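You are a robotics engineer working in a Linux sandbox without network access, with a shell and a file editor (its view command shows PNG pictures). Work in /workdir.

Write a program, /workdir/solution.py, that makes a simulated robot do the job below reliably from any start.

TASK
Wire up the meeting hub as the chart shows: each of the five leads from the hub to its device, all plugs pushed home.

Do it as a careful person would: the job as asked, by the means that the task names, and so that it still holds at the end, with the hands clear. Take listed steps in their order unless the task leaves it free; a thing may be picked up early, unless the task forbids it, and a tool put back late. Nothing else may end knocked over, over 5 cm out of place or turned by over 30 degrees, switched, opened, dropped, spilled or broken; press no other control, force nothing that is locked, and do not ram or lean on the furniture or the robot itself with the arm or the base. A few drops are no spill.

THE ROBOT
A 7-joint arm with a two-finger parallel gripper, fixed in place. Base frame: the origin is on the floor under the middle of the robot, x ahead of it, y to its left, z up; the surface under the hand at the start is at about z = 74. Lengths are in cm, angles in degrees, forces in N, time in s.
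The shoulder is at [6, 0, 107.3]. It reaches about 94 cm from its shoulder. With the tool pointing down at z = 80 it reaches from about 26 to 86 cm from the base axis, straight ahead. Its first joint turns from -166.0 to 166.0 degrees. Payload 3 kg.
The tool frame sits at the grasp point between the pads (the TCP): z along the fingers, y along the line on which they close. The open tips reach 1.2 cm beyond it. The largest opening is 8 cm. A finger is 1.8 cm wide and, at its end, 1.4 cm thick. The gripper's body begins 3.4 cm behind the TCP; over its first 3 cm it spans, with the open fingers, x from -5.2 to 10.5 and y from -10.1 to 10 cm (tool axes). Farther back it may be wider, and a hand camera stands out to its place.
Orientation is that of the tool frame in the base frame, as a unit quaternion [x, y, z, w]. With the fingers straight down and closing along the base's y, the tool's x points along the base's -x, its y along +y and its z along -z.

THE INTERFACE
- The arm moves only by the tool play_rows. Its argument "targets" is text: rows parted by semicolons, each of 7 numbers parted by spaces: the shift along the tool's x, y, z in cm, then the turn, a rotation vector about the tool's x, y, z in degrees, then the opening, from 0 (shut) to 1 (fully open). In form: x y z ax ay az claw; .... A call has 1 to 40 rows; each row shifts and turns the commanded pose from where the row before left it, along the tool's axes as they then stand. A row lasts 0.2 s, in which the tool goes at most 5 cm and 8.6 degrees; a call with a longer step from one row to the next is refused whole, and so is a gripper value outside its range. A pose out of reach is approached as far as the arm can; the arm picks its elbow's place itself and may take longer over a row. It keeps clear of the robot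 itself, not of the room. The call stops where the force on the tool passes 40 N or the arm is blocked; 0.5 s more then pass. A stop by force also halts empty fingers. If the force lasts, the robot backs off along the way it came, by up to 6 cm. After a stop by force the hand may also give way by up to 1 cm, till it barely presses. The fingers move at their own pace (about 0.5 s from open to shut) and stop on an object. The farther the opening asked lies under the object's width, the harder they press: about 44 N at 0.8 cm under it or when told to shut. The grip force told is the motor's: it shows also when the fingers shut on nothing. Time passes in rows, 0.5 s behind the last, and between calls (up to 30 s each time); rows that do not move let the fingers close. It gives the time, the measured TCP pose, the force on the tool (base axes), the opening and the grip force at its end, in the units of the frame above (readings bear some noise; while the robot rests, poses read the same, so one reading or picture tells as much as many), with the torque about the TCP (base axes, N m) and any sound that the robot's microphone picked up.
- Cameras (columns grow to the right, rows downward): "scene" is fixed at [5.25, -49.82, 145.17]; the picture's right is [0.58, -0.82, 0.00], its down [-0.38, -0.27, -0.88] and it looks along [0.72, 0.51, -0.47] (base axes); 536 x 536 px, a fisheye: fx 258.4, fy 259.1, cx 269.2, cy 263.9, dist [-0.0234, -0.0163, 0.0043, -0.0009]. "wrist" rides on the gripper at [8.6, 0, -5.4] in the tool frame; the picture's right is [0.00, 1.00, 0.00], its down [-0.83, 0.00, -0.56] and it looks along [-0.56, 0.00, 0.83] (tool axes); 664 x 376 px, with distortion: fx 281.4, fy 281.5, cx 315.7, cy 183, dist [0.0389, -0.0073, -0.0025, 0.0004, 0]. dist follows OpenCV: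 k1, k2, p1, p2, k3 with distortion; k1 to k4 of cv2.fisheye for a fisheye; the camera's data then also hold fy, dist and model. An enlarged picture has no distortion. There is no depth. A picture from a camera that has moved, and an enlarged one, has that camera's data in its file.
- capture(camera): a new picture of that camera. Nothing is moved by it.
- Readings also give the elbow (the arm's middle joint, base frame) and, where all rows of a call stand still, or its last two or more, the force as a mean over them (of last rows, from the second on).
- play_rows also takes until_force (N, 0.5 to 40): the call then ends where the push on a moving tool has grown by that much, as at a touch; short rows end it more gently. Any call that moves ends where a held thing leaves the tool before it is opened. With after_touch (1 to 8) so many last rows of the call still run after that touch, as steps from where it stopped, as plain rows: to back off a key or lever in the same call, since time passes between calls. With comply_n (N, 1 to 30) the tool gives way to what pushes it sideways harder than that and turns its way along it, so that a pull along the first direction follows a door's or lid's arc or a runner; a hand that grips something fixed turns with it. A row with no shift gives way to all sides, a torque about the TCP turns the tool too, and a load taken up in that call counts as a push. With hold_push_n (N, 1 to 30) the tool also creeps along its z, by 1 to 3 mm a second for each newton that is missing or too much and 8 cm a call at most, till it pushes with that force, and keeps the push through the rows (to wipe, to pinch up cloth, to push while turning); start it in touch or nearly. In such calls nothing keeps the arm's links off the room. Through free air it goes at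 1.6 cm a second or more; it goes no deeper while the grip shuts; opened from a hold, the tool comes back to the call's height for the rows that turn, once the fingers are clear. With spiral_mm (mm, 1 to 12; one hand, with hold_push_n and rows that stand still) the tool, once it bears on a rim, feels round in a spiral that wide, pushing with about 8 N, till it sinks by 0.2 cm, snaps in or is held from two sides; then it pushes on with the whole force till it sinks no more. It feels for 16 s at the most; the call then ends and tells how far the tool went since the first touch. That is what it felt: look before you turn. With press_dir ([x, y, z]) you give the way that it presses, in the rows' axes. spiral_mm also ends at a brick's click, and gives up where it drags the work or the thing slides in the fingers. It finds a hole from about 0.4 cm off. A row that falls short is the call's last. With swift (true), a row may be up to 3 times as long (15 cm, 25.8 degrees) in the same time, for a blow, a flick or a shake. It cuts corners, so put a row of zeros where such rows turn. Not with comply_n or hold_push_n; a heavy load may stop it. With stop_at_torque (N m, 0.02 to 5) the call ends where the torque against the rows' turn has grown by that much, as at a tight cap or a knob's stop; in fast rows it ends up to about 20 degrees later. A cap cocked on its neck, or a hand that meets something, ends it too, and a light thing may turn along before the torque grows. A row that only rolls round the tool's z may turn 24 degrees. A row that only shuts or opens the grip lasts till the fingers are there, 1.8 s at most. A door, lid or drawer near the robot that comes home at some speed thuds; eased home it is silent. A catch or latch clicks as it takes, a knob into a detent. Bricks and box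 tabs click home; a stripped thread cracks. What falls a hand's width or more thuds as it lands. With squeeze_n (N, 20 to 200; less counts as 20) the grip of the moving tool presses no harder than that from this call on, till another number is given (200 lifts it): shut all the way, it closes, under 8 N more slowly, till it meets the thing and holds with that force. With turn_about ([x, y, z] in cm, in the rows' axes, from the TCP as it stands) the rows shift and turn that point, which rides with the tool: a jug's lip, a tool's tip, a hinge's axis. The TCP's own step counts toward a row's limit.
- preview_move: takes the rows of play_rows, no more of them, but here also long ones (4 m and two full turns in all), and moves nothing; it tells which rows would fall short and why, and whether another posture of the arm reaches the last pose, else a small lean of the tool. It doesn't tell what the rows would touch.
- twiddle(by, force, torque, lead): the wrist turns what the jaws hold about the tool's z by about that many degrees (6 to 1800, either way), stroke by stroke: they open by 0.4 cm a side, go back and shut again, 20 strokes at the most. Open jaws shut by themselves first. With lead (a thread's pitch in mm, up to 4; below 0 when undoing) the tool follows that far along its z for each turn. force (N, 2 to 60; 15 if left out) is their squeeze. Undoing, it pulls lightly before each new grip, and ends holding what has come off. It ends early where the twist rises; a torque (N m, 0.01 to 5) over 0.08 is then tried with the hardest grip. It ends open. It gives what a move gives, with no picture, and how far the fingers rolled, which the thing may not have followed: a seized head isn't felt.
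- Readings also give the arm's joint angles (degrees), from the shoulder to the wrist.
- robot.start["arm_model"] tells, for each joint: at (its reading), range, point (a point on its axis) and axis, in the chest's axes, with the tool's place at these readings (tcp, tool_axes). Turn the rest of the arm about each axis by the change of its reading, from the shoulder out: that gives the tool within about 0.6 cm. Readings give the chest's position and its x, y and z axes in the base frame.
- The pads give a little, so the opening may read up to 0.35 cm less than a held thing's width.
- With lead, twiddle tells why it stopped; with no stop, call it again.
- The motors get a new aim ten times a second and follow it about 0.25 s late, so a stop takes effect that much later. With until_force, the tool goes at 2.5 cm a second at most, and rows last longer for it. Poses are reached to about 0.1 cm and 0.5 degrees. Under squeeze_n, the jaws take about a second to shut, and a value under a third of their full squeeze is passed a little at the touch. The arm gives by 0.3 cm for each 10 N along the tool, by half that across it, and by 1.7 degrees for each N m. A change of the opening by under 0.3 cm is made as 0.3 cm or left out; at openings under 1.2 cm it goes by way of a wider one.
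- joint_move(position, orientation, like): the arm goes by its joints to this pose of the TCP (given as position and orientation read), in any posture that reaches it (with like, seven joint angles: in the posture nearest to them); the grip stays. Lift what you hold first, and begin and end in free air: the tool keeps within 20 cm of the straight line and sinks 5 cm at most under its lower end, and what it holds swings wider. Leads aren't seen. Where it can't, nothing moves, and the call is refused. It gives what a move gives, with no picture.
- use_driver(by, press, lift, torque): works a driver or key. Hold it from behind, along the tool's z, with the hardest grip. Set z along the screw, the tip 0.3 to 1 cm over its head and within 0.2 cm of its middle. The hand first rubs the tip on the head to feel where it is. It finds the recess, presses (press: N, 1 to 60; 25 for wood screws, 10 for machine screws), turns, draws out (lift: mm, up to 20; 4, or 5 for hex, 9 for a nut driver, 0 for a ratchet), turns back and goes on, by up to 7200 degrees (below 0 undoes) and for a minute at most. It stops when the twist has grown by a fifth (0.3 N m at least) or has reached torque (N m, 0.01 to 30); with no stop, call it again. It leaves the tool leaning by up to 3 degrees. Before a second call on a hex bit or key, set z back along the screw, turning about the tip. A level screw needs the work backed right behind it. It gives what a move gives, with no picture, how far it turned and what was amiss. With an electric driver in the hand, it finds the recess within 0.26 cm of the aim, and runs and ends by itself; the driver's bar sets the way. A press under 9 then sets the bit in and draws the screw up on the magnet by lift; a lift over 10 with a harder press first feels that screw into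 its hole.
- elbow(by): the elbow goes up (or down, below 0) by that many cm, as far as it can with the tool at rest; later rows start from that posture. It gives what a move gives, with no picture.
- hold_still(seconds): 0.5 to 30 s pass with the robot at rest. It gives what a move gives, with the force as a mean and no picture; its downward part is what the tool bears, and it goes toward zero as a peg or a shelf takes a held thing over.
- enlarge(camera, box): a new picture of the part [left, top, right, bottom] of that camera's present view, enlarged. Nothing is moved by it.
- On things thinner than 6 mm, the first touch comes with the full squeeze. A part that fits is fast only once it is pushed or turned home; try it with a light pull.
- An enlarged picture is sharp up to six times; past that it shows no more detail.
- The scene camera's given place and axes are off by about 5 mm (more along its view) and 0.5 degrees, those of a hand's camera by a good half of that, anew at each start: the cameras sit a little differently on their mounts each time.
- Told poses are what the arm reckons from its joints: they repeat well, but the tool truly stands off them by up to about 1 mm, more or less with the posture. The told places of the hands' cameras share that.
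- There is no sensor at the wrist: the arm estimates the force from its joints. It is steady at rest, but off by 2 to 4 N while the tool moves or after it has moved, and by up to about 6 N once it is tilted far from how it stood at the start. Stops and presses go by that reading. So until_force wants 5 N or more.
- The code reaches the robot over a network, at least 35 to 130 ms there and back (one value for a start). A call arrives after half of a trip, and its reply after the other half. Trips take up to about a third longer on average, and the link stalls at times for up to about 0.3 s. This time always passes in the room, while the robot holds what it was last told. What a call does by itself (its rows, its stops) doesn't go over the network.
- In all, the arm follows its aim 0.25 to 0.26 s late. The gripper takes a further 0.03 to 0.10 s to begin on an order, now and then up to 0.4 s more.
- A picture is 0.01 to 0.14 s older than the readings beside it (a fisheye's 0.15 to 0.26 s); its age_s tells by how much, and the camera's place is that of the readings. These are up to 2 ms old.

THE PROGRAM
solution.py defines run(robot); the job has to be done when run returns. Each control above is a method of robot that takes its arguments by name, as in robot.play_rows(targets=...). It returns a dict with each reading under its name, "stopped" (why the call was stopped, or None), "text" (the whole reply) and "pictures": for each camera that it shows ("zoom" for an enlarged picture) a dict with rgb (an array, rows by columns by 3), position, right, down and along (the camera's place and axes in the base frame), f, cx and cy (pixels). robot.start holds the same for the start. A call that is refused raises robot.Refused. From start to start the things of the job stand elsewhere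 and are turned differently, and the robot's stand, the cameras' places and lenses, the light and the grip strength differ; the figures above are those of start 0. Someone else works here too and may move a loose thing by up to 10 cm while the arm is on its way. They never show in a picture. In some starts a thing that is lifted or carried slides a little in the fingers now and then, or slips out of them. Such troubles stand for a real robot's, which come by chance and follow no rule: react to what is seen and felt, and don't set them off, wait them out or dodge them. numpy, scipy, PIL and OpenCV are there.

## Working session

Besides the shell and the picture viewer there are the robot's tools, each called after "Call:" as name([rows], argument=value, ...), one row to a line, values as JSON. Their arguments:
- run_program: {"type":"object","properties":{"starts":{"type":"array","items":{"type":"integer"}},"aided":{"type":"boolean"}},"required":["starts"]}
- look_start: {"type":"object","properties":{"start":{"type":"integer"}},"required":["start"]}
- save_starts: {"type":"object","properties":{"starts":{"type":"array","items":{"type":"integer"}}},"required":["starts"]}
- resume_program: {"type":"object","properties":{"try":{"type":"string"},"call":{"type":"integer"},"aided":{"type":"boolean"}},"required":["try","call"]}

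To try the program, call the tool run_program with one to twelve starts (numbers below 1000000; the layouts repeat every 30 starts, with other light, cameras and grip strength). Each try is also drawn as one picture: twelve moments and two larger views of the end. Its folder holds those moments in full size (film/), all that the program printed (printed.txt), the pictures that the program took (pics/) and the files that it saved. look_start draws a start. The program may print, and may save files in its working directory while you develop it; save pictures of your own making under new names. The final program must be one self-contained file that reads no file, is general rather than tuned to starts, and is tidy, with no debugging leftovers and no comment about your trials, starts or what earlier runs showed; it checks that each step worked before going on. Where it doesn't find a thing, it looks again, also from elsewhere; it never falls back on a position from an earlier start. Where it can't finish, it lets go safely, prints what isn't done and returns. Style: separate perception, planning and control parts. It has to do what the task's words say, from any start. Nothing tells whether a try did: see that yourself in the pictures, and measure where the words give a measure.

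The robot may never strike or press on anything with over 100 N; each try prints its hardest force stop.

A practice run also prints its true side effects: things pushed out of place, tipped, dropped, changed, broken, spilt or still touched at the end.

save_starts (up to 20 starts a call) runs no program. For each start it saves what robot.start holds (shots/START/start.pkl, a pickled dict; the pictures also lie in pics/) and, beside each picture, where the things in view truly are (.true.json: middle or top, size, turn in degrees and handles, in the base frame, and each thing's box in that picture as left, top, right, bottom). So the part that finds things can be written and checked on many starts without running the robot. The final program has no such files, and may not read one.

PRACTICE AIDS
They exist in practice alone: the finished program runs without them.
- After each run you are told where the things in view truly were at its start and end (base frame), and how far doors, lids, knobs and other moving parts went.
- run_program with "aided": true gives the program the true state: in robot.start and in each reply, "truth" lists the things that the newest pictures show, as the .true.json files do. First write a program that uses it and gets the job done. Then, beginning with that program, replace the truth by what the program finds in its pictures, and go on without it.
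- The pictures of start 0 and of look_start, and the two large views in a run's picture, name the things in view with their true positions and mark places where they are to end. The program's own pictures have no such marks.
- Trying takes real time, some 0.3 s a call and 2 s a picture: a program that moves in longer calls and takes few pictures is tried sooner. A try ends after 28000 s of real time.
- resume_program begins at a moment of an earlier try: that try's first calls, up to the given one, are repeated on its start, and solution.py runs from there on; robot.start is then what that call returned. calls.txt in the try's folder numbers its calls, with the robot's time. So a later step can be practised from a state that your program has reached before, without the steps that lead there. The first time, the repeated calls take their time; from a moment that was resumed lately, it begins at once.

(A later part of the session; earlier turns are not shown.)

View /workdir/tmp/m.png

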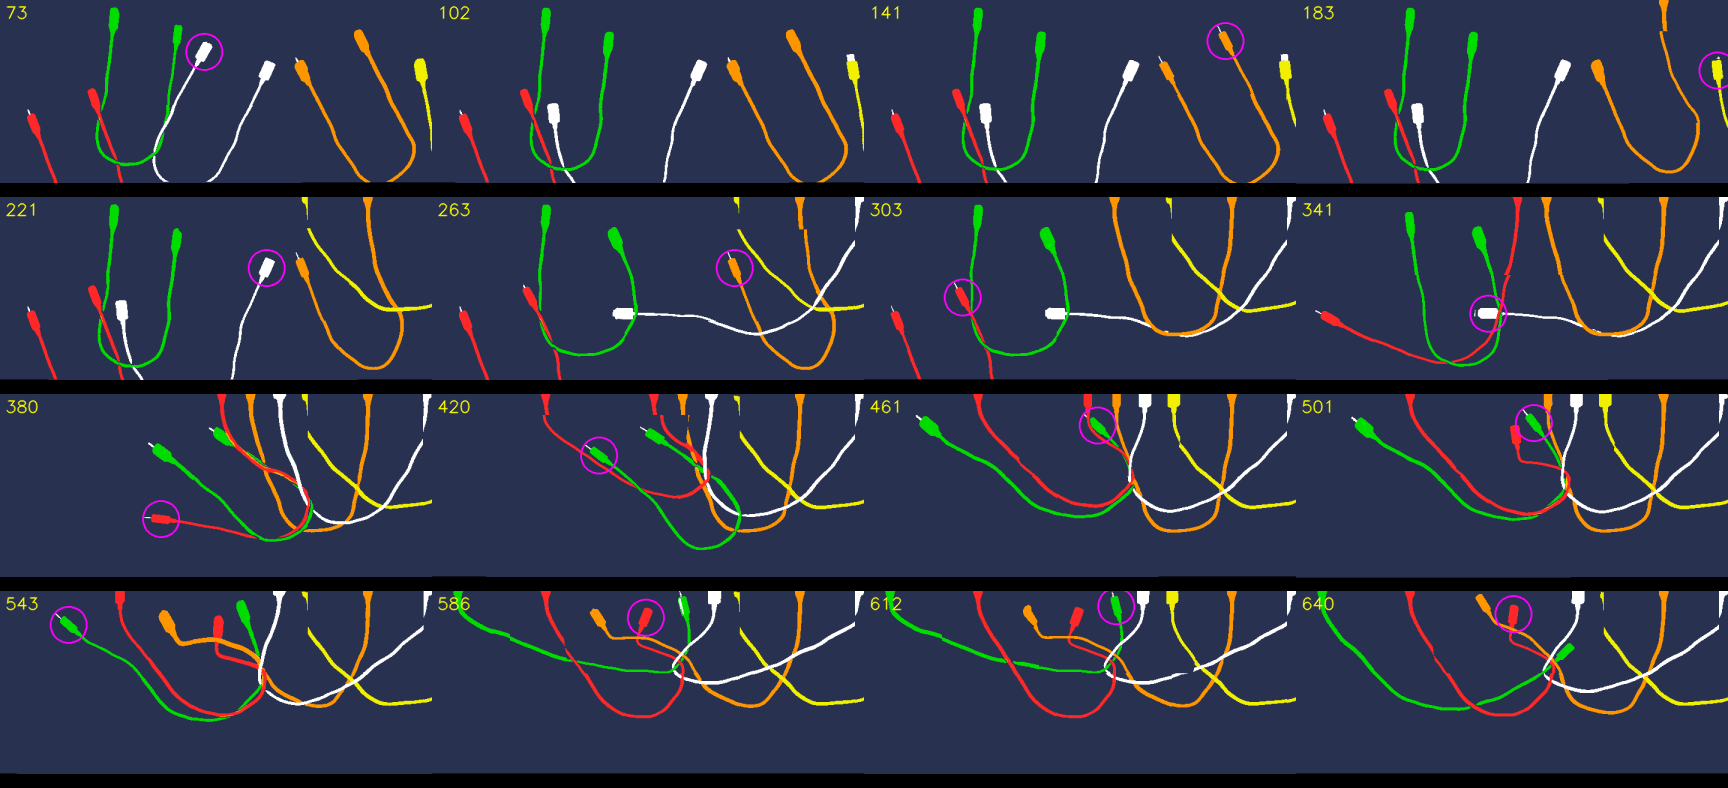

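```bash
cd /workdir; ls; wc -l src/*.py; cat src/e_plan.py
```

```text
build.sh
dev
pics
runs
shots
solution.py
src
start0
tmp
   192 src/a_head.py
   186 src/b_sockets.py
    82 src/c_chart.py
   305 src/d_leads.py
   628 src/e_plan.py
   158 src/f_control.py
   546 src/g_job.py
  2097 total


# ======================================================================================
# Planning
# ======================================================================================

ROW_HEIGHT = 23.0       # no device is taller
CARRY_HEIGHT = 7.0      # of the TCP; clears plugs that lie about or sit in their sockets
FINGER_REACH = 1.2      # beyond the TCP
PAD_HALF_WIDTH = 0.9
FINGER_THICKNESS = 1.4
FINGER_ROOT = 2.6       # a finger's thickness at the sockets' height when it touches the table
LEAST_REACH = 33.0      # from the robot's axis, with the hand upright
LEAD_LENGTH = 53.0
UNCROSSING_COST = 7.0   # of lifting a plug over another lead, as planned ahead
HAND_OUTLINE = mirrored(np.array([          # in the tool frame
    [-0.9, 3.0, 1.2], [0.9, 3.0, 1.2], [-2.2, 10.1, -3.4], [2.2, 10.1, -3.4], [-3, 10.1, -10],
    [3, 10.1, -10], [-5.2, 1.7, -4.6], [-5.2, 1.7, -8.3], [9.5, 2.5, -5.0], [11, 2.5, -9],
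    [-4.5, 4.5, -12], [4.5, 4.5, -12], [-4.5, 4.5, -20], [4.5, 4.5, -20]]))


@dataclass(frozen=True)
class Hold:
    """A way to have a plug in the fingers."""
    lean: float             # of the hand, with the plug level
    setback: float          # of the TCP behind the front of the plug's body
    cost: float = 0.0

    def plug_in_tool(self, kind):
        tool = Pose(finger_height(self.lean) * Z, hand_axes(0, self.lean))
        return tool.inverse() @ Pose(np.array([self.setback - BODY_LENGTH / 2, 0, kind.height / 2]))


# The hand may stand over the low hub, but has to keep before a device.
HUB_HOLDS = (Hold(15, 2.1), Hold(15, 2.4, 0.3), Hold(15, 1.7, 0.4), Hold(28, 2.85, 0.8),
             Hold(28, 2.2, 0.8))
DEVICE_HOLDS = (Hold(28, 2.85), Hold(28, 3.05, 0.3))
MOVING_HOLDS = (Hold(0, 1.5), Hold(0, 0.6, 0.3), Hold(0, 2.4, 0.3), Hold(20, 1.2, 0.6))


@dataclass(eq=False)
class Socket:
    plate: Pose
    kind: PlugKind
    label: np.ndarray
    on_hub: bool
    colour: str = ""        # of the lead that the chart gives it
    filled: bool = False

    @property
    def holds(self):
        return HUB_HOLDS if self.on_hub else DEVICE_HOLDS

    @property
    def seat(self):
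        """The pose of a plug that is home."""
        return self.plate.shifted(self.plate.axes @ [-BODY_LENGTH / 2, 0, 0])

    def __str__(self):
        return f"the {self.colour} lead at {'the hub' if self.on_hub else 'its device'}"


@dataclass
class LooseEnd:
    socket: Socket          # where it belongs
    place: np.ndarray
    plug: Pose = None       # None where the plug is hidden
    detour: np.ndarray = None   # where it is to be laid first, to come off another lead

    @property
    def journey(self):
        return abs(self.place[1] - self.socket.plate.at[1])


@dataclass
class Grasp:
    pose: Pose
    opening: float
    cost: float = 0.0
    gap: float = 0.0            # between the fingers and the table; 0 is a light touch
    slide_back: float = 0.0     # how far to draw a plug back before it is lifted
    hold: Hold = None           # of a plug
    goal: Pose = None           # where a cord is to be drawn

    @property
    def onward(self):
        """The way that the hand is to go with what it has taken."""
        return [self.goal] if self.goal else way_out(self.pose, self.slide_back)


def hub_among(plates):
    """The numbers of the plates that stand closest together, one for each lead."""
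    count = len(LEADS)
    first = min(range(len(plates) - count + 1),
                key=lambda i: np.linalg.norm(plates[i].at - plates[i + count - 1].at))
    return range(first, first + count)


def match_labels(words, sockets):
    """The lead for each socket, or None if the words seen for the leads leave a doubt."""
    scores = np.full((len(COLOURS), len(sockets)), -9.0)
    for i, colour in enumerate(COLOURS):
        fitting = [j for j, socket in enumerate(sockets) if socket.kind == LEADS[colour]]
        if len(fitting) == 1:
            scores[i, fitting] = 1.0
        elif fitting and words[colour]:
            likeness = np.array(words[colour]) @ np.array([sockets[j].label for j in fitting]).T
            scores[i, fitting] = likeness[np.argmax(likeness.max(axis=1))]
    leads, places = linear_sum_assignment(-scores)
    chosen, next_best = scores[leads, places], np.sort(scores, axis=1)[:, -2]
    if np.all((chosen > 0.8) & (chosen > next_best + 0.03)):
        return [COLOURS[i] for i in np.argsort(places)]
    return None


def viewpoint(camera_on_tool, target, distance, lean, heading=0.0, roll=0.0):
    """A tool pose from which the camera sees `target`, rolled about the line of sight."""
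    axes = hand_axes(heading, lean)
    sight = axes @ camera_on_tool.axes @ turn(X, -6) @ Z
    axes = turn(sight, roll) @ axes
    return Pose(target - distance * sight - axes @ camera_on_tool.at, axes)


def lookouts(camera_on_tool, target, distance, lean):
    """Tool poses that see `target` from above, the steepest first; the later ones need less
    reach."""
    return [viewpoint(camera_on_tool, target, distance, lean + more, heading)
            for more, heading in ((0, 0), (8, 0), (16, 10), (24, 20), (32, 25))]


def intrusion(pose):
    """How far the hand reaches past the sockets' faces, at heights where devices may stand."""
    points = pose.place(HAND_OUTLINE)
    return points[points[:, 2] < ROW_HEIGHT, 0].max(initial=-np.inf)


def room_round(pose):
    """How far the hand is from the devices, and from the leads on the table."""
    points = pose.place(HAND_OUTLINE)
    return min(np.maximum(-points[:, 0], points[:, 2] - ROW_HEIGHT).min(),
               points[:, 2].min() - SOCKET_HEIGHT - 1)


def way_past_row(start, goal):
    """Waypoints to `goal` that keep the hand off the devices."""
    worst = max(intrusion(start.toward(goal, share)) for share in np.linspace(0.05, 0.95, 19))
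    if worst < max(-1.5, min(max(intrusion(start), intrusion(goal)), -0.3)):
        return [goal]
    back = -(worst + 2.0) * X
    return [start.shifted(back), goal.shifted(back), goal]


class Linkage:
    """The arm's joints. Left to itself on straight moves, the arm winds its wrist up against
    the stops, so postures are chosen here."""

    SWING = 115.0       # of the first joint; beyond it the elbow comes near the robot's body

    def __init__(self, start):
        model = start["arm_model"]
        self.chest = Pose(np.array(start["chest position"], float), squared(start["chest axes"]))
        self.tool = Pose(np.array(model["tcp"], float), squared(model["tool_axes"]))
        self.angles, self.points = np.array(model["at"]), np.array(model["point"])
        self.axes = model["axis"] / np.linalg.norm(model["axis"], axis=1, keepdims=True)
        self.limits = np.transpose(model["range"]) + [[2.0], [-2.0]]
        self.limits[:, 0] = -self.SWING, self.SWING

    def pose(self, joints):
        pose = self.chest
        spins = Rotation.from_rotvec(self.axes * (joints - self.angles)[:, None], degrees=True)
        for spin, point in zip(spins.as_matrix(), self.points):
            pose = pose @ Pose(point - spin @ point, spin)
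        return pose @ self.tool

    def nearest(self, goal, joints, weights=1.0):
        """The posture nearest to `joints` that reaches a pose; None if there is none nearby."""
        def misses(trial):
            off = goal.inverse() @ self.pose(trial)
            return np.r_[off.at, Rotation.from_matrix(off.axes).as_rotvec(degrees=True) / 2,
                         (trial - joints) * weights / 200]

        fit = least_squares(misses, np.clip(joints, *self.limits), bounds=self.limits, x_scale=30,
                            max_nfev=60)
        return fit.x if np.linalg.norm(fit.fun[:6]) < 0.1 else None

    def can_follow(self, joints, way):
        """Whether straight moves through some poses can be made from a posture."""
        for goal in way:
            start = self.pose(joints)
            for share in (1 / 3, 2 / 3, 1):
                before, joints = joints, self.nearest(start.toward(goal, share), joints)
                if joints is None or np.abs(joints - before).max() > 50:
                    return False
        return True

    def posture(self, goal, onward=()):
        """A posture for a pose from which the way `onward` is open: with upper arm and forearm
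        untwisted if it can be, else with the wrist turned over. None if there is none."""
        side = heading_of(self.chest.local(goal.at) - self.points[0])
        roll = wrapped(side - (self.chest.inverse() @ goal).heading + 180)
        for twist in (0, 60, -60, 130, -130):
            joints = self.nearest(goal, np.array([side, 20, 0, 120, twist, 30, roll - twist]),
                                  np.array([0, 0, 1, 0, 1, 0, 0]))
            if joints is not None and abs(joints[2]) < 65 and self.can_follow(joints, onward):
                return joints
        return None

    def hops(self, start, goal, splits=4):
        """Postures that lead from one posture to another, so close together that the hand keeps
        near the straight line. None if it would come too near to something."""
        shares = np.linspace(0, 1, 13)
        curve = [self.pose(start + share * (goal - start)) for share in shares]
        line = [curve[0].toward(curve[-1], share) for share in shares]
        clear = min(map(room_round, curve)) > min(min(map(room_round, line)) - 0.25, 1.5)
        straight = all(np.linalg.norm(a.at - b.at) < 3 for a, b in zip(curve, line))
        if splits and not (clear and straight):
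            middle = self.nearest(line[6], (start + goal) / 2)
            if middle is not None:
                halves = self.hops(start, middle, splits - 1), self.hops(middle, goal, splits - 1)
                if all(halves):
                    return halves[0] + halves[1]
        return [goal] if clear else None

    def route(self, joints, goal, onward=()):
        """Postures that lead round the devices to a pose; None if there is no way."""
        route = [joints]
        for pose in way_past_row(self.pose(joints), goal):
            posture = self.posture(pose, onward if pose is goal else ())
            hops = None if posture is None else self.hops(route[-1], posture)
            if hops is None:
                return None
            route += hops
        return route[1:]


def loose_ends(table, sockets):
    """The ends of the leads that still lie on the table; of two, the left gets the left socket."""
    ends = []
    for colour in COLOURS:
        own = [s for s in sockets if s.colour == colour]
        empty, seats = [s for s in own if not s.filled], [s.seat.at for s in own if s.filled]
        if not empty:
            continue
        plugs = [p for p in find_plugs(table, colour, slack=0.7)
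                 if not any(p.at[0] > -4 and abs(p.at[1] - seat[1]) < 2 for seat in seats)]
        found = [(p.at, p) for p in plugs[:len(empty)]]
        if len(found) < len(empty):
            tips = [tip for tip in Cord(table, colour).tips()
                    if tip[0] > -3 or table.read(table.table, [tip - 2 * X, tip + 2 * X]).all()]
            for place in seats + [place for place, _ in found]:
                tips = sorted(tips, key=lambda tip: np.linalg.norm(tip[:2] - place[:2]))[1:]
            while len(found) + len(tips) >= len(empty) + 2:
                gap = min(combinations(tips, 2), key=lambda two: np.linalg.norm(two[0] - two[1]))
                tips = [tip for tip in tips if tip is not gap[0] and tip is not gap[1]]
            found += [(tip, None) for tip in sorted(tips, key=lambda tip: -tip[0])]
        found = sorted(found[:len(empty)], key=lambda end: -end[0][1])
        if len(found) == 1:
            empty.sort(key=lambda s: abs(s.plate.at[1] - found[0][0][1]))
        ends += [LooseEnd(socket, *end) for socket, end in zip(empty, found)]
    return ends


def finger_height(lean):
    """The TCP's height at which the fingers touch the table."""
    lean = np.radians(lean)
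    return FINGER_REACH * np.cos(lean) + PAD_HALF_WIDTH * abs(np.sin(lean))


def finger_span(lean, height):
    """From where to where, ahead of the TCP, fingers that touch the table are under a height."""
    sin, cos = np.sin(np.radians(lean)), np.cos(np.radians(lean))
    return (FINGER_REACH * sin - PAD_HALF_WIDTH * cos - height * sin / cos,
            FINGER_REACH * sin + PAD_HALF_WIDTH * cos)


def cords_across(table, plug, colour):
    """Places along a plug, from the middle of its body, where cords lie over it."""
    along, across = np.moveaxis(plug.local(table.points)[..., :2], -1, 0)
    side, near = LEADS[colour].width / 2, np.abs(along - 0.7) < 2.3
    others = np.any([without_specks(table.leads[c], 150) for c in COLOURS if c != colour], axis=0)
    places = along[others & near & (np.abs(across) < side)]
    own = [along[table.leads[colour] & near & (np.abs(sign * across - side - 0.55) < 0.2)]
           for sign in (1, -1)]
    if min(map(len, own)) > 5:
        middle, slant = np.mean([own[0].mean(), own[1].mean()]), abs(own[0].mean() - own[1].mean())
        places = np.r_[places, middle + (slant / 4 + CORD_WIDTH / 2) * np.linspace(-1, 1, 40)]
    return places


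def meets_seated_lead(table, hanging, foot, lean, half):
    """Whether fingers, open by `half` to each side, would come down on a seated plug, or astride
    a cord that hangs from one."""
    rear, front = finger_span(lean, SOCKET_HEIGHT)
    jaws = foot.place(mirrored(area((rear - 0.2, front + 0.2), (0, half + 0.5))))
    plugs = [seat + area((-3.2, 1.5), (-0.7, 0.7), 0.5) for _, seat in table.seats]
    along, across, _ = foot.local(np.reshape(plugs, (-1, 3))).T
    return table.read(hanging, jaws).sum() > 2 or np.any(
        (along > rear - 0.2) & (along < front + 0.2) & (np.abs(across) < half + FINGER_ROOT))


def plug_grasps(table, end, holds):
    """Ways to take an end's plug by one of some holds, the best first."""
    if end.plug is None:
        return []
    plug, colour, width = end.plug, end.socket.colour, end.socket.kind.width
    own, others = table.leads[colour], table.others(colour)
    in_line = np.abs(plug.local(table.points)[..., 1]) < width / 2 + 0.3
    cords = np.float32(others | (own & ~in_line))
    hanging = cords * table.hanging
    bodies = np.float32(morphed(own | others, cv2.MORPH_OPEN, 5) & ~in_line)
    lying_over = cords_across(table, plug, colour)
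    covered, grasps = len(lying_over) > 8, []
    slide_back = 5.5 - lying_over.min() if covered else 1.0
    for hold, twist, (margin, tightness) in product(holds, (0, -8, 8, -16, 16, -24, 24),
                                                    ((0.8, 0.0), (0.55, 0.1), (0.35, 0.5))):
        rear, front = finger_span(hold.lean, 1.1)
        along, heading = BODY_LENGTH / 2 - hold.setback, wrapped(plug.heading + twist)
< truncated lines 336-368 >
...upright(pose):
    """Where the hand carries a plug from or to a pose: upright, which leaves the wrist most
    room, and well before the row."""
    return clear_of_row(Pose(np.array([max(pose.at[0], -15), pose.at[1], CARRY_HEIGHT + 0.8]),
                             hand_axes(0, 0)), 4.0)


def way_out(pose, slide_back):
    """Waypoints that draw a held plug out from whatever lies near its tip, and lift it."""
    raised = pose.shifted(0.7 * Z + 0.5 * direction(pose.heading))
    drawn = clear_of_row(raised.shifted(slide_back * direction(pose.heading)))
    return [raised, drawn, at_height(drawn, CARRY_HEIGHT)]


def shade(places, socket):
    """How far, from 0 to 1, plugs lying at `places` are hemmed in once a socket is filled."""
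    ahead, aside = places[..., 0], np.abs(places[..., 1] - socket.plate.at[1])
    return np.clip((4.8 - aside) / 2, 0, 1) * np.clip((ahead + 18) / 8, 0, 1)


def burial(end, other):
    """How far, from 0 to 1, plugging one loose end in would lay its lead over another."""
    if other.socket is end.socket:
        return 0.0
    if other.socket.colour != end.socket.colour:
        return shade(other.place, end.socket)
    side = np.sign(end.place[1] - other.place[1])
    return np.clip((6 - side * (end.socket.plate.at[1] - other.place[1])) / 3, 0, 1)


def distance_map(table, mask):
    """For each cell, how far it is to a mask."""
    return np.minimum(cv2.distanceTransform(np.uint8(~mask), cv2.DIST_L2, 3) * table.STEP, 99)


def landing_costs(table, sockets, socket, places, directions):
    """How hard a socket's plug would be to take from places where it points in `directions`."""
    clearance = distance_map(table, table.others(socket.colour) | table.hanging | ~table.table
                             | morphed(table.leads[socket.colour], cv2.MORPH_OPEN, 5))
    room = np.min([table.read(clearance, places + along * directions)
                   for along in (-1.5, 0, 1.5)], axis=0)
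    shades = np.max([shade(places, s) for s in sockets if s is not socket], axis=0)
    return 2 * np.maximum(3 - room, 0) + 1.5 * shades + np.maximum(places[:, 0] + 7, 0)


def free_spots(table, sockets, socket, near):
    """Places round `near` to lay a socket's plug on, pointing at the row. Each comes with how
    hard it is to take again from there, the best first."""
    spots = area((-22, -7), (near[1] - 15, near[1] + 15), 1.5)
    costs = (landing_costs(table, sockets, socket, spots, X)
             + np.linalg.norm(spots[:, :2] - near[:2], axis=1) / 10
             + np.maximum(min(near[0], -5) - spots[:, 0] - 5, 0) / 4
             + np.abs(spots[:, 1] - socket.plate.at[1]) / 15)
    return [(spots[i], costs[i]) for i in np.argsort(costs)]


def crossings(line, other):
    """The places where two lines of points cross, and from which side at each: 1 or -1."""
    def cross(a, b):
        return a[..., 0] * b[..., 1] - a[..., 1] * b[..., 0]

    steps, other_steps = np.diff(line, axis=0)[:, None], np.diff(other, axis=0)
    apart, side = other[:-1] - line[:-1, None], cross(steps, other_steps) + 1e-12
    shares = np.array([cross(apart, other_steps), cross(apart, steps)]) / side
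    i, j = np.nonzero(np.all((shares >= 0) & (shares < 1), axis=0))
    return line[i] + shares[0, i, j, None] * steps[i, 0], np.sign(side[i, j])


@dataclass(frozen=True)
class Course:
    """Where a lead runs, from the end for its left socket to the end for its right one."""
    points: np.ndarray
    sockets: list
    empty: list

    @staticmethod
    def traced(table, sockets, ends):
        """A lead followed from both ends till the ways meet; None if an end is not in sight."""
        loose = {end.socket: (end.place, end.plug) for end in ends}
        if not all(s.filled or s in loose for s in sockets):
            return None
        cord, count = Cord(table, sockets[0].colour), int(LEAD_LENGTH / (2 * Cord.STRIDE))
        left, right = (cord.way_from(*loose.get(s, (s.seat.at, s.seat))) for s in sockets)
        i, j = np.indices((len(left), len(right))).reshape(2, -1)
        join = np.argmin(np.linalg.norm(left[i] - right[j], axis=1) + np.abs(i + j - count) / 20
                         + np.abs(i - j) / 200)
        return Course(np.vstack([left[:i[join] + 1], right[j[join]::-1]]), sockets,
                      [s for s in sockets if not s.filled])

    @property
    def middle(self):
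        return np.mean([socket.plate.at[1] for socket in self.sockets])

    def plugged(self, socket):
        """With one more end plugged in, a lead lies in half an ellipse between its ends."""
        first, last = (socket.seat.at if s is socket else place
                       for s, place in zip(self.sockets, self.points[[0, -1]]))
        half = (last - first) / 2
        depth = np.sqrt(max(2 * (LEAD_LENGTH / np.pi) ** 2 - half @ half, 60)) + 1
        angles = np.linspace(0, np.pi, 13)[:, None]
        return Course(first + half * (1 - np.cos(angles)) - depth * np.sin(angles) * X,
                      self.sockets, [s for s in self.empty if s is not socket])

    def moved(self, socket, spot, lifted):
        """With a loose end laid on a spot, and `lifted` cm of the lead gone along."""
        order = 1 if socket is self.sockets[0] else -1
        rest = self.points[::order][min(int(lifted / (2 * Cord.STRIDE)), len(self.points) - 1):]
        return replace(self, points=np.vstack([spot + 2 * X, spot - 3 * X, rest])[::order])


def hook_cost(course, other, under):
    """What it costs, in the best order of plugging, that two leads may end hooked round each
    other; the farther apart they belong, the tauter that makes them.

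    `under` counts the first one's passes under the other, those from one side against those from
    the other. They stay when it is moved, and all crossings that it makes then are on top.
    """
    over = crossings(course.points, other.points)[1].sum() - under
    moves = ([(course.plugged(s), other, under) for s in course.empty]
             + [(other.plugged(s), course, -over) for s in other.empty])
    if not moves:
        return max(-over * under, 0) * (1.5 + ((course.middle - other.middle) / 20) ** 4)
    cost = np.inf
    if (over or under) and all(any(s.on_hub for s in lead.empty)
                               for lead, on_top in ((course, over), (other, under)) if on_top):
        cost = UNCROSSING_COST * (abs(over) + abs(under))
    for move in moves:
        cost = cost and min(cost, hook_cost(*move))
    return cost


class Tangle:
    """How the leads lie over one another."""

    def __init__(self, table, sockets, ends):
        courses = {colour: Course.traced(table, [s for s in sockets if s.colour == colour], ends)
                   for colour in COLOURS}
        self.courses = {colour: course for colour, course in courses.items() if course}
        self.passes = defaultdict(list)     # for two leads, the sides of the first's passes under
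        for pair in combinations(self.courses, 2):
            for place, side in zip(*crossings(*(self.courses[c].points for c in pair))):
                order = 1 if table.uppermost(pair, place) == pair[1] else -1
                self.passes[pair[::order]].append(side * order)

    def outlook(self, colour, course):
        """The cost of the hooks to come, with each other lead, if one is moved to a course."""
        return np.array([hook_cost(course, other, sum(self.passes[colour, name]))
                         for name, other in self.courses.items() if name != colour])

    def meetings(self, colour, course):
        """How often a lead on a course crosses each other lead."""
        return np.array([len(crossings(course.points, other.points)[1])
                         for name, other in self.courses.items() if name != colour])

    def plugging_cost(self, end):
        """How much worse the tangle gets if an end is plugged in now: by hooks, and by loose
        leads that lie on its own and are dragged along."""
        colour = end.socket.colour
        if colour not in self.courses:
            return 0.0
        course = self.courses[colour]
        hooks = self.outlook(colour, course.plugged(end.socket)) - self.outlook(colour, course)
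        riders = sum(len(self.passes[colour, name])
                     for name, other in self.courses.items() if other.empty)
        return hooks.sum() + riders * min(end.journey / 10, 1.5)

    def uncrossing(self, end, spots):
        """Of some spots to lay an end on, the one that best takes its lead off another that it
        would end hooked round, and its cost less what it saves. None if there is none."""
        colour, choices = end.socket.colour, []
        if not any(sum(self.passes[name, colour]) for name in COLOURS):
            return None
        course = self.courses[colour]
        hooks, meetings = self.outlook(colour, course), self.meetings(colour, course)
        for spot, cost in spots if hooks.max() >= UNCROSSING_COST else []:
            ways = [course.moved(end.socket, spot, lifted) for lifted in (24, 14)]
            if cost < UNCROSSING_COST + 3 and ways[0].points[0, 1] > ways[0].points[-1, 1] + 3:
                saving = min(np.minimum(hooks - self.outlook(colour, way),
                                        hooks * (self.meetings(colour, way) < meetings)).sum()
                             for way in ways)
                choices += [(spot, cost - saving)] if saving > UNCROSSING_COST / 2 else []
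        return min(choices, key=lambda choice: choice[1], default=None)


def cord_pinches(table, colour, way):
    """The best way to pinch a cord at each place along `way`. Each comes with the length of lead
    before it and the heading in which that part leaves the fingers."""
    own, others = np.float32(table.leads[colour]), np.float32(table.others(colour) | table.hanging)
    run = np.r_[0, np.cumsum(np.linalg.norm(np.diff(way, axis=0), axis=1))]
    for length in np.arange(3.7, min(run[-1] - 1.5, 30), 0.5):
        strand = np.column_stack([np.interp(length + np.linspace(-2, 2, 21), run, way[:, k])
                                  for k in (0, 1)] + [np.zeros(21)])
        toward_end = heading_of(strand[6] - strand[14])
        if table.read(own, strand[7:14]).mean() < 0.7:
            continue
        for twist in (0, -20, 20, -40, 40):
            heading, half = (toward_end + twist + 90) % 180 - 90, 0.75 + abs(twist) / 45
            foot = Pose(strand[10], turn(Z, heading))
            pose = Pose(foot.at + Z * finger_height(0), hand_axes(heading, 0))
            swept = foot.place(mirrored(area((-1.1, 1.1), (0, half + FINGER_THICKNESS + 0.15))))
            off_strand = np.linalg.norm(swept[:, None] - strand, axis=2).min(axis=1) > 0.5
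            if (intrusion(pose) < -0.6 and table.read(others, swept).sum() < 2
                    and table.read(own, swept[off_strand]).sum() < 2
                    and not meets_seated_lead(table, others, foot, 0, half)):
                cost = length / 6 + abs(twist) / 20 + abs(heading) / 90
                yield Grasp(pose, 2 * half, cost), length, toward_end
                break


def snag_map(table, colour, way):
    """For each cell, the risk that fingers which draw a cord past it catch on another: highest
    where that one hangs above the table or lies over the drawn one."""
    risks = [(table.hanging, 8.0)]
    for name, mask in table.leads.items():
        if name != colour:
            risks.append((mask, 5.0 if table.read(mask, way).max(initial=0) > 0.5 else 1.0))
    return np.max([risk * (distance_map(table, mask) < 1.8) for mask, risk in risks], axis=0)


def cord_drags(table, sockets, end, robot_place):
    """Ways to pinch an end's cord and draw it till the plug trails out onto free table."""
    colour, in_gap = end.socket.colour, end.place[0] > -2.5
    way = Cord(table, colour).way_from(end.place, end.plug)
    snags = np.float32(snag_map(table, colour, way))
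    headings, travels = np.reshape(np.meshgrid(np.arange(-90, 91, 10), np.arange(4, 18)), (2, -1))
    trails = np.array([direction(heading) for heading in headings])
    plugs = end.place * [1, 1, 0] - travels[:, None] * trails
    landings = (landing_costs(table, sockets, end.socket, plugs, trails) / 2 + travels / 8
                + np.abs(headings) / 40 + np.abs(plugs[:, 1] - end.socket.plate.at[1]) / 30
                + in_gap * (np.maximum(11 - travels, 0) / 2 + (headings / 25) ** 2))
    drags = []
    for pinch, length, toward_end in cord_pinches(table, colour, way):
        goals = plugs - length * trails + Z * pinch.pose.at[2]
        turns = np.clip(wrapped(headings - toward_end), -100, 100)
        paths = pinch.pose.at + np.linspace(0.15, 1, 18)[:, None, None] * (goals - pinch.pose.at)
        costs = pinch.cost + landings + table.read(snags, paths).max(axis=0) + np.abs(turns) / 60
        possible = ((table.read(table.table, goals) > 0.5)
                    & (np.linalg.norm(goals[:, :2] - robot_place[:2], axis=1) > LEAST_REACH))
        for anchor in (seat for name, seat in table.seats if name == colour):
            possible &= np.linalg.norm(goals - anchor, axis=1) < LEAD_LENGTH - length - 5
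        for i in np.flatnonzero(possible)[np.argsort(costs[possible])]:
            heading = np.clip(wrapped(pinch.pose.heading + 180) + turns[i], -100, 100)
            goal = Pose(goals[i], hand_axes(heading, 0))
            if intrusion(goal) < -1.5:
                drags.append(replace(pinch, cost=costs[i], goal=goal))
                break
    return drags


def unplugging_cost(table, end, socket):
    """How unlikely it is that emptying a socket frees a loose end."""
    lead = table.leads[socket.colour] & (table.hanging | (socket.colour != end.socket.colour))
    apart = np.linalg.norm(table.points[lead] - end.place, axis=1).min(initial=30)
    return apart + np.linalg.norm(socket.seat.at - end.place) / 4


def lean_for(held):
    """The hand's lean at which a plug is level; `held` is its pose in the tool frame."""
    return float(np.degrees(np.arctan2(held.axes[2, 0], -held.axes[0, 0])))


def tool_pose_to_seat(socket_seat, held, more_lean=0.0):
    """The tool pose that brings a plug to its seat. The pads keep it square, so only the lean
    is left to choose."""
    axes = socket_seat.axes @ hand_axes(0, lean_for(held) + more_lean)
    tip = np.array([BODY_LENGTH / 2, 0, 0])
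    return Pose(socket_seat.place(tip) - axes @ held.place(tip), axes)


def home_pose(socket, held):
    """The tool pose that seats a plug and keeps the hand off the device; None if there is none."""
    poses = (tool_pose_to_seat(socket.seat, held, more_lean) for more_lean in range(4))
    return next((p for p in poses if socket.on_hub or intrusion(p) < socket.plate.at[0]), None)


def way_in(socket, home):
    """Waypoints that bring a plug down before its socket, up to the hole and home."""
    before = home.shifted(-(socket.kind.tip + 0.6) * X)
    return [before.shifted([-1, 0, 3]), before.shifted(-0.5 * X), before, home]
```

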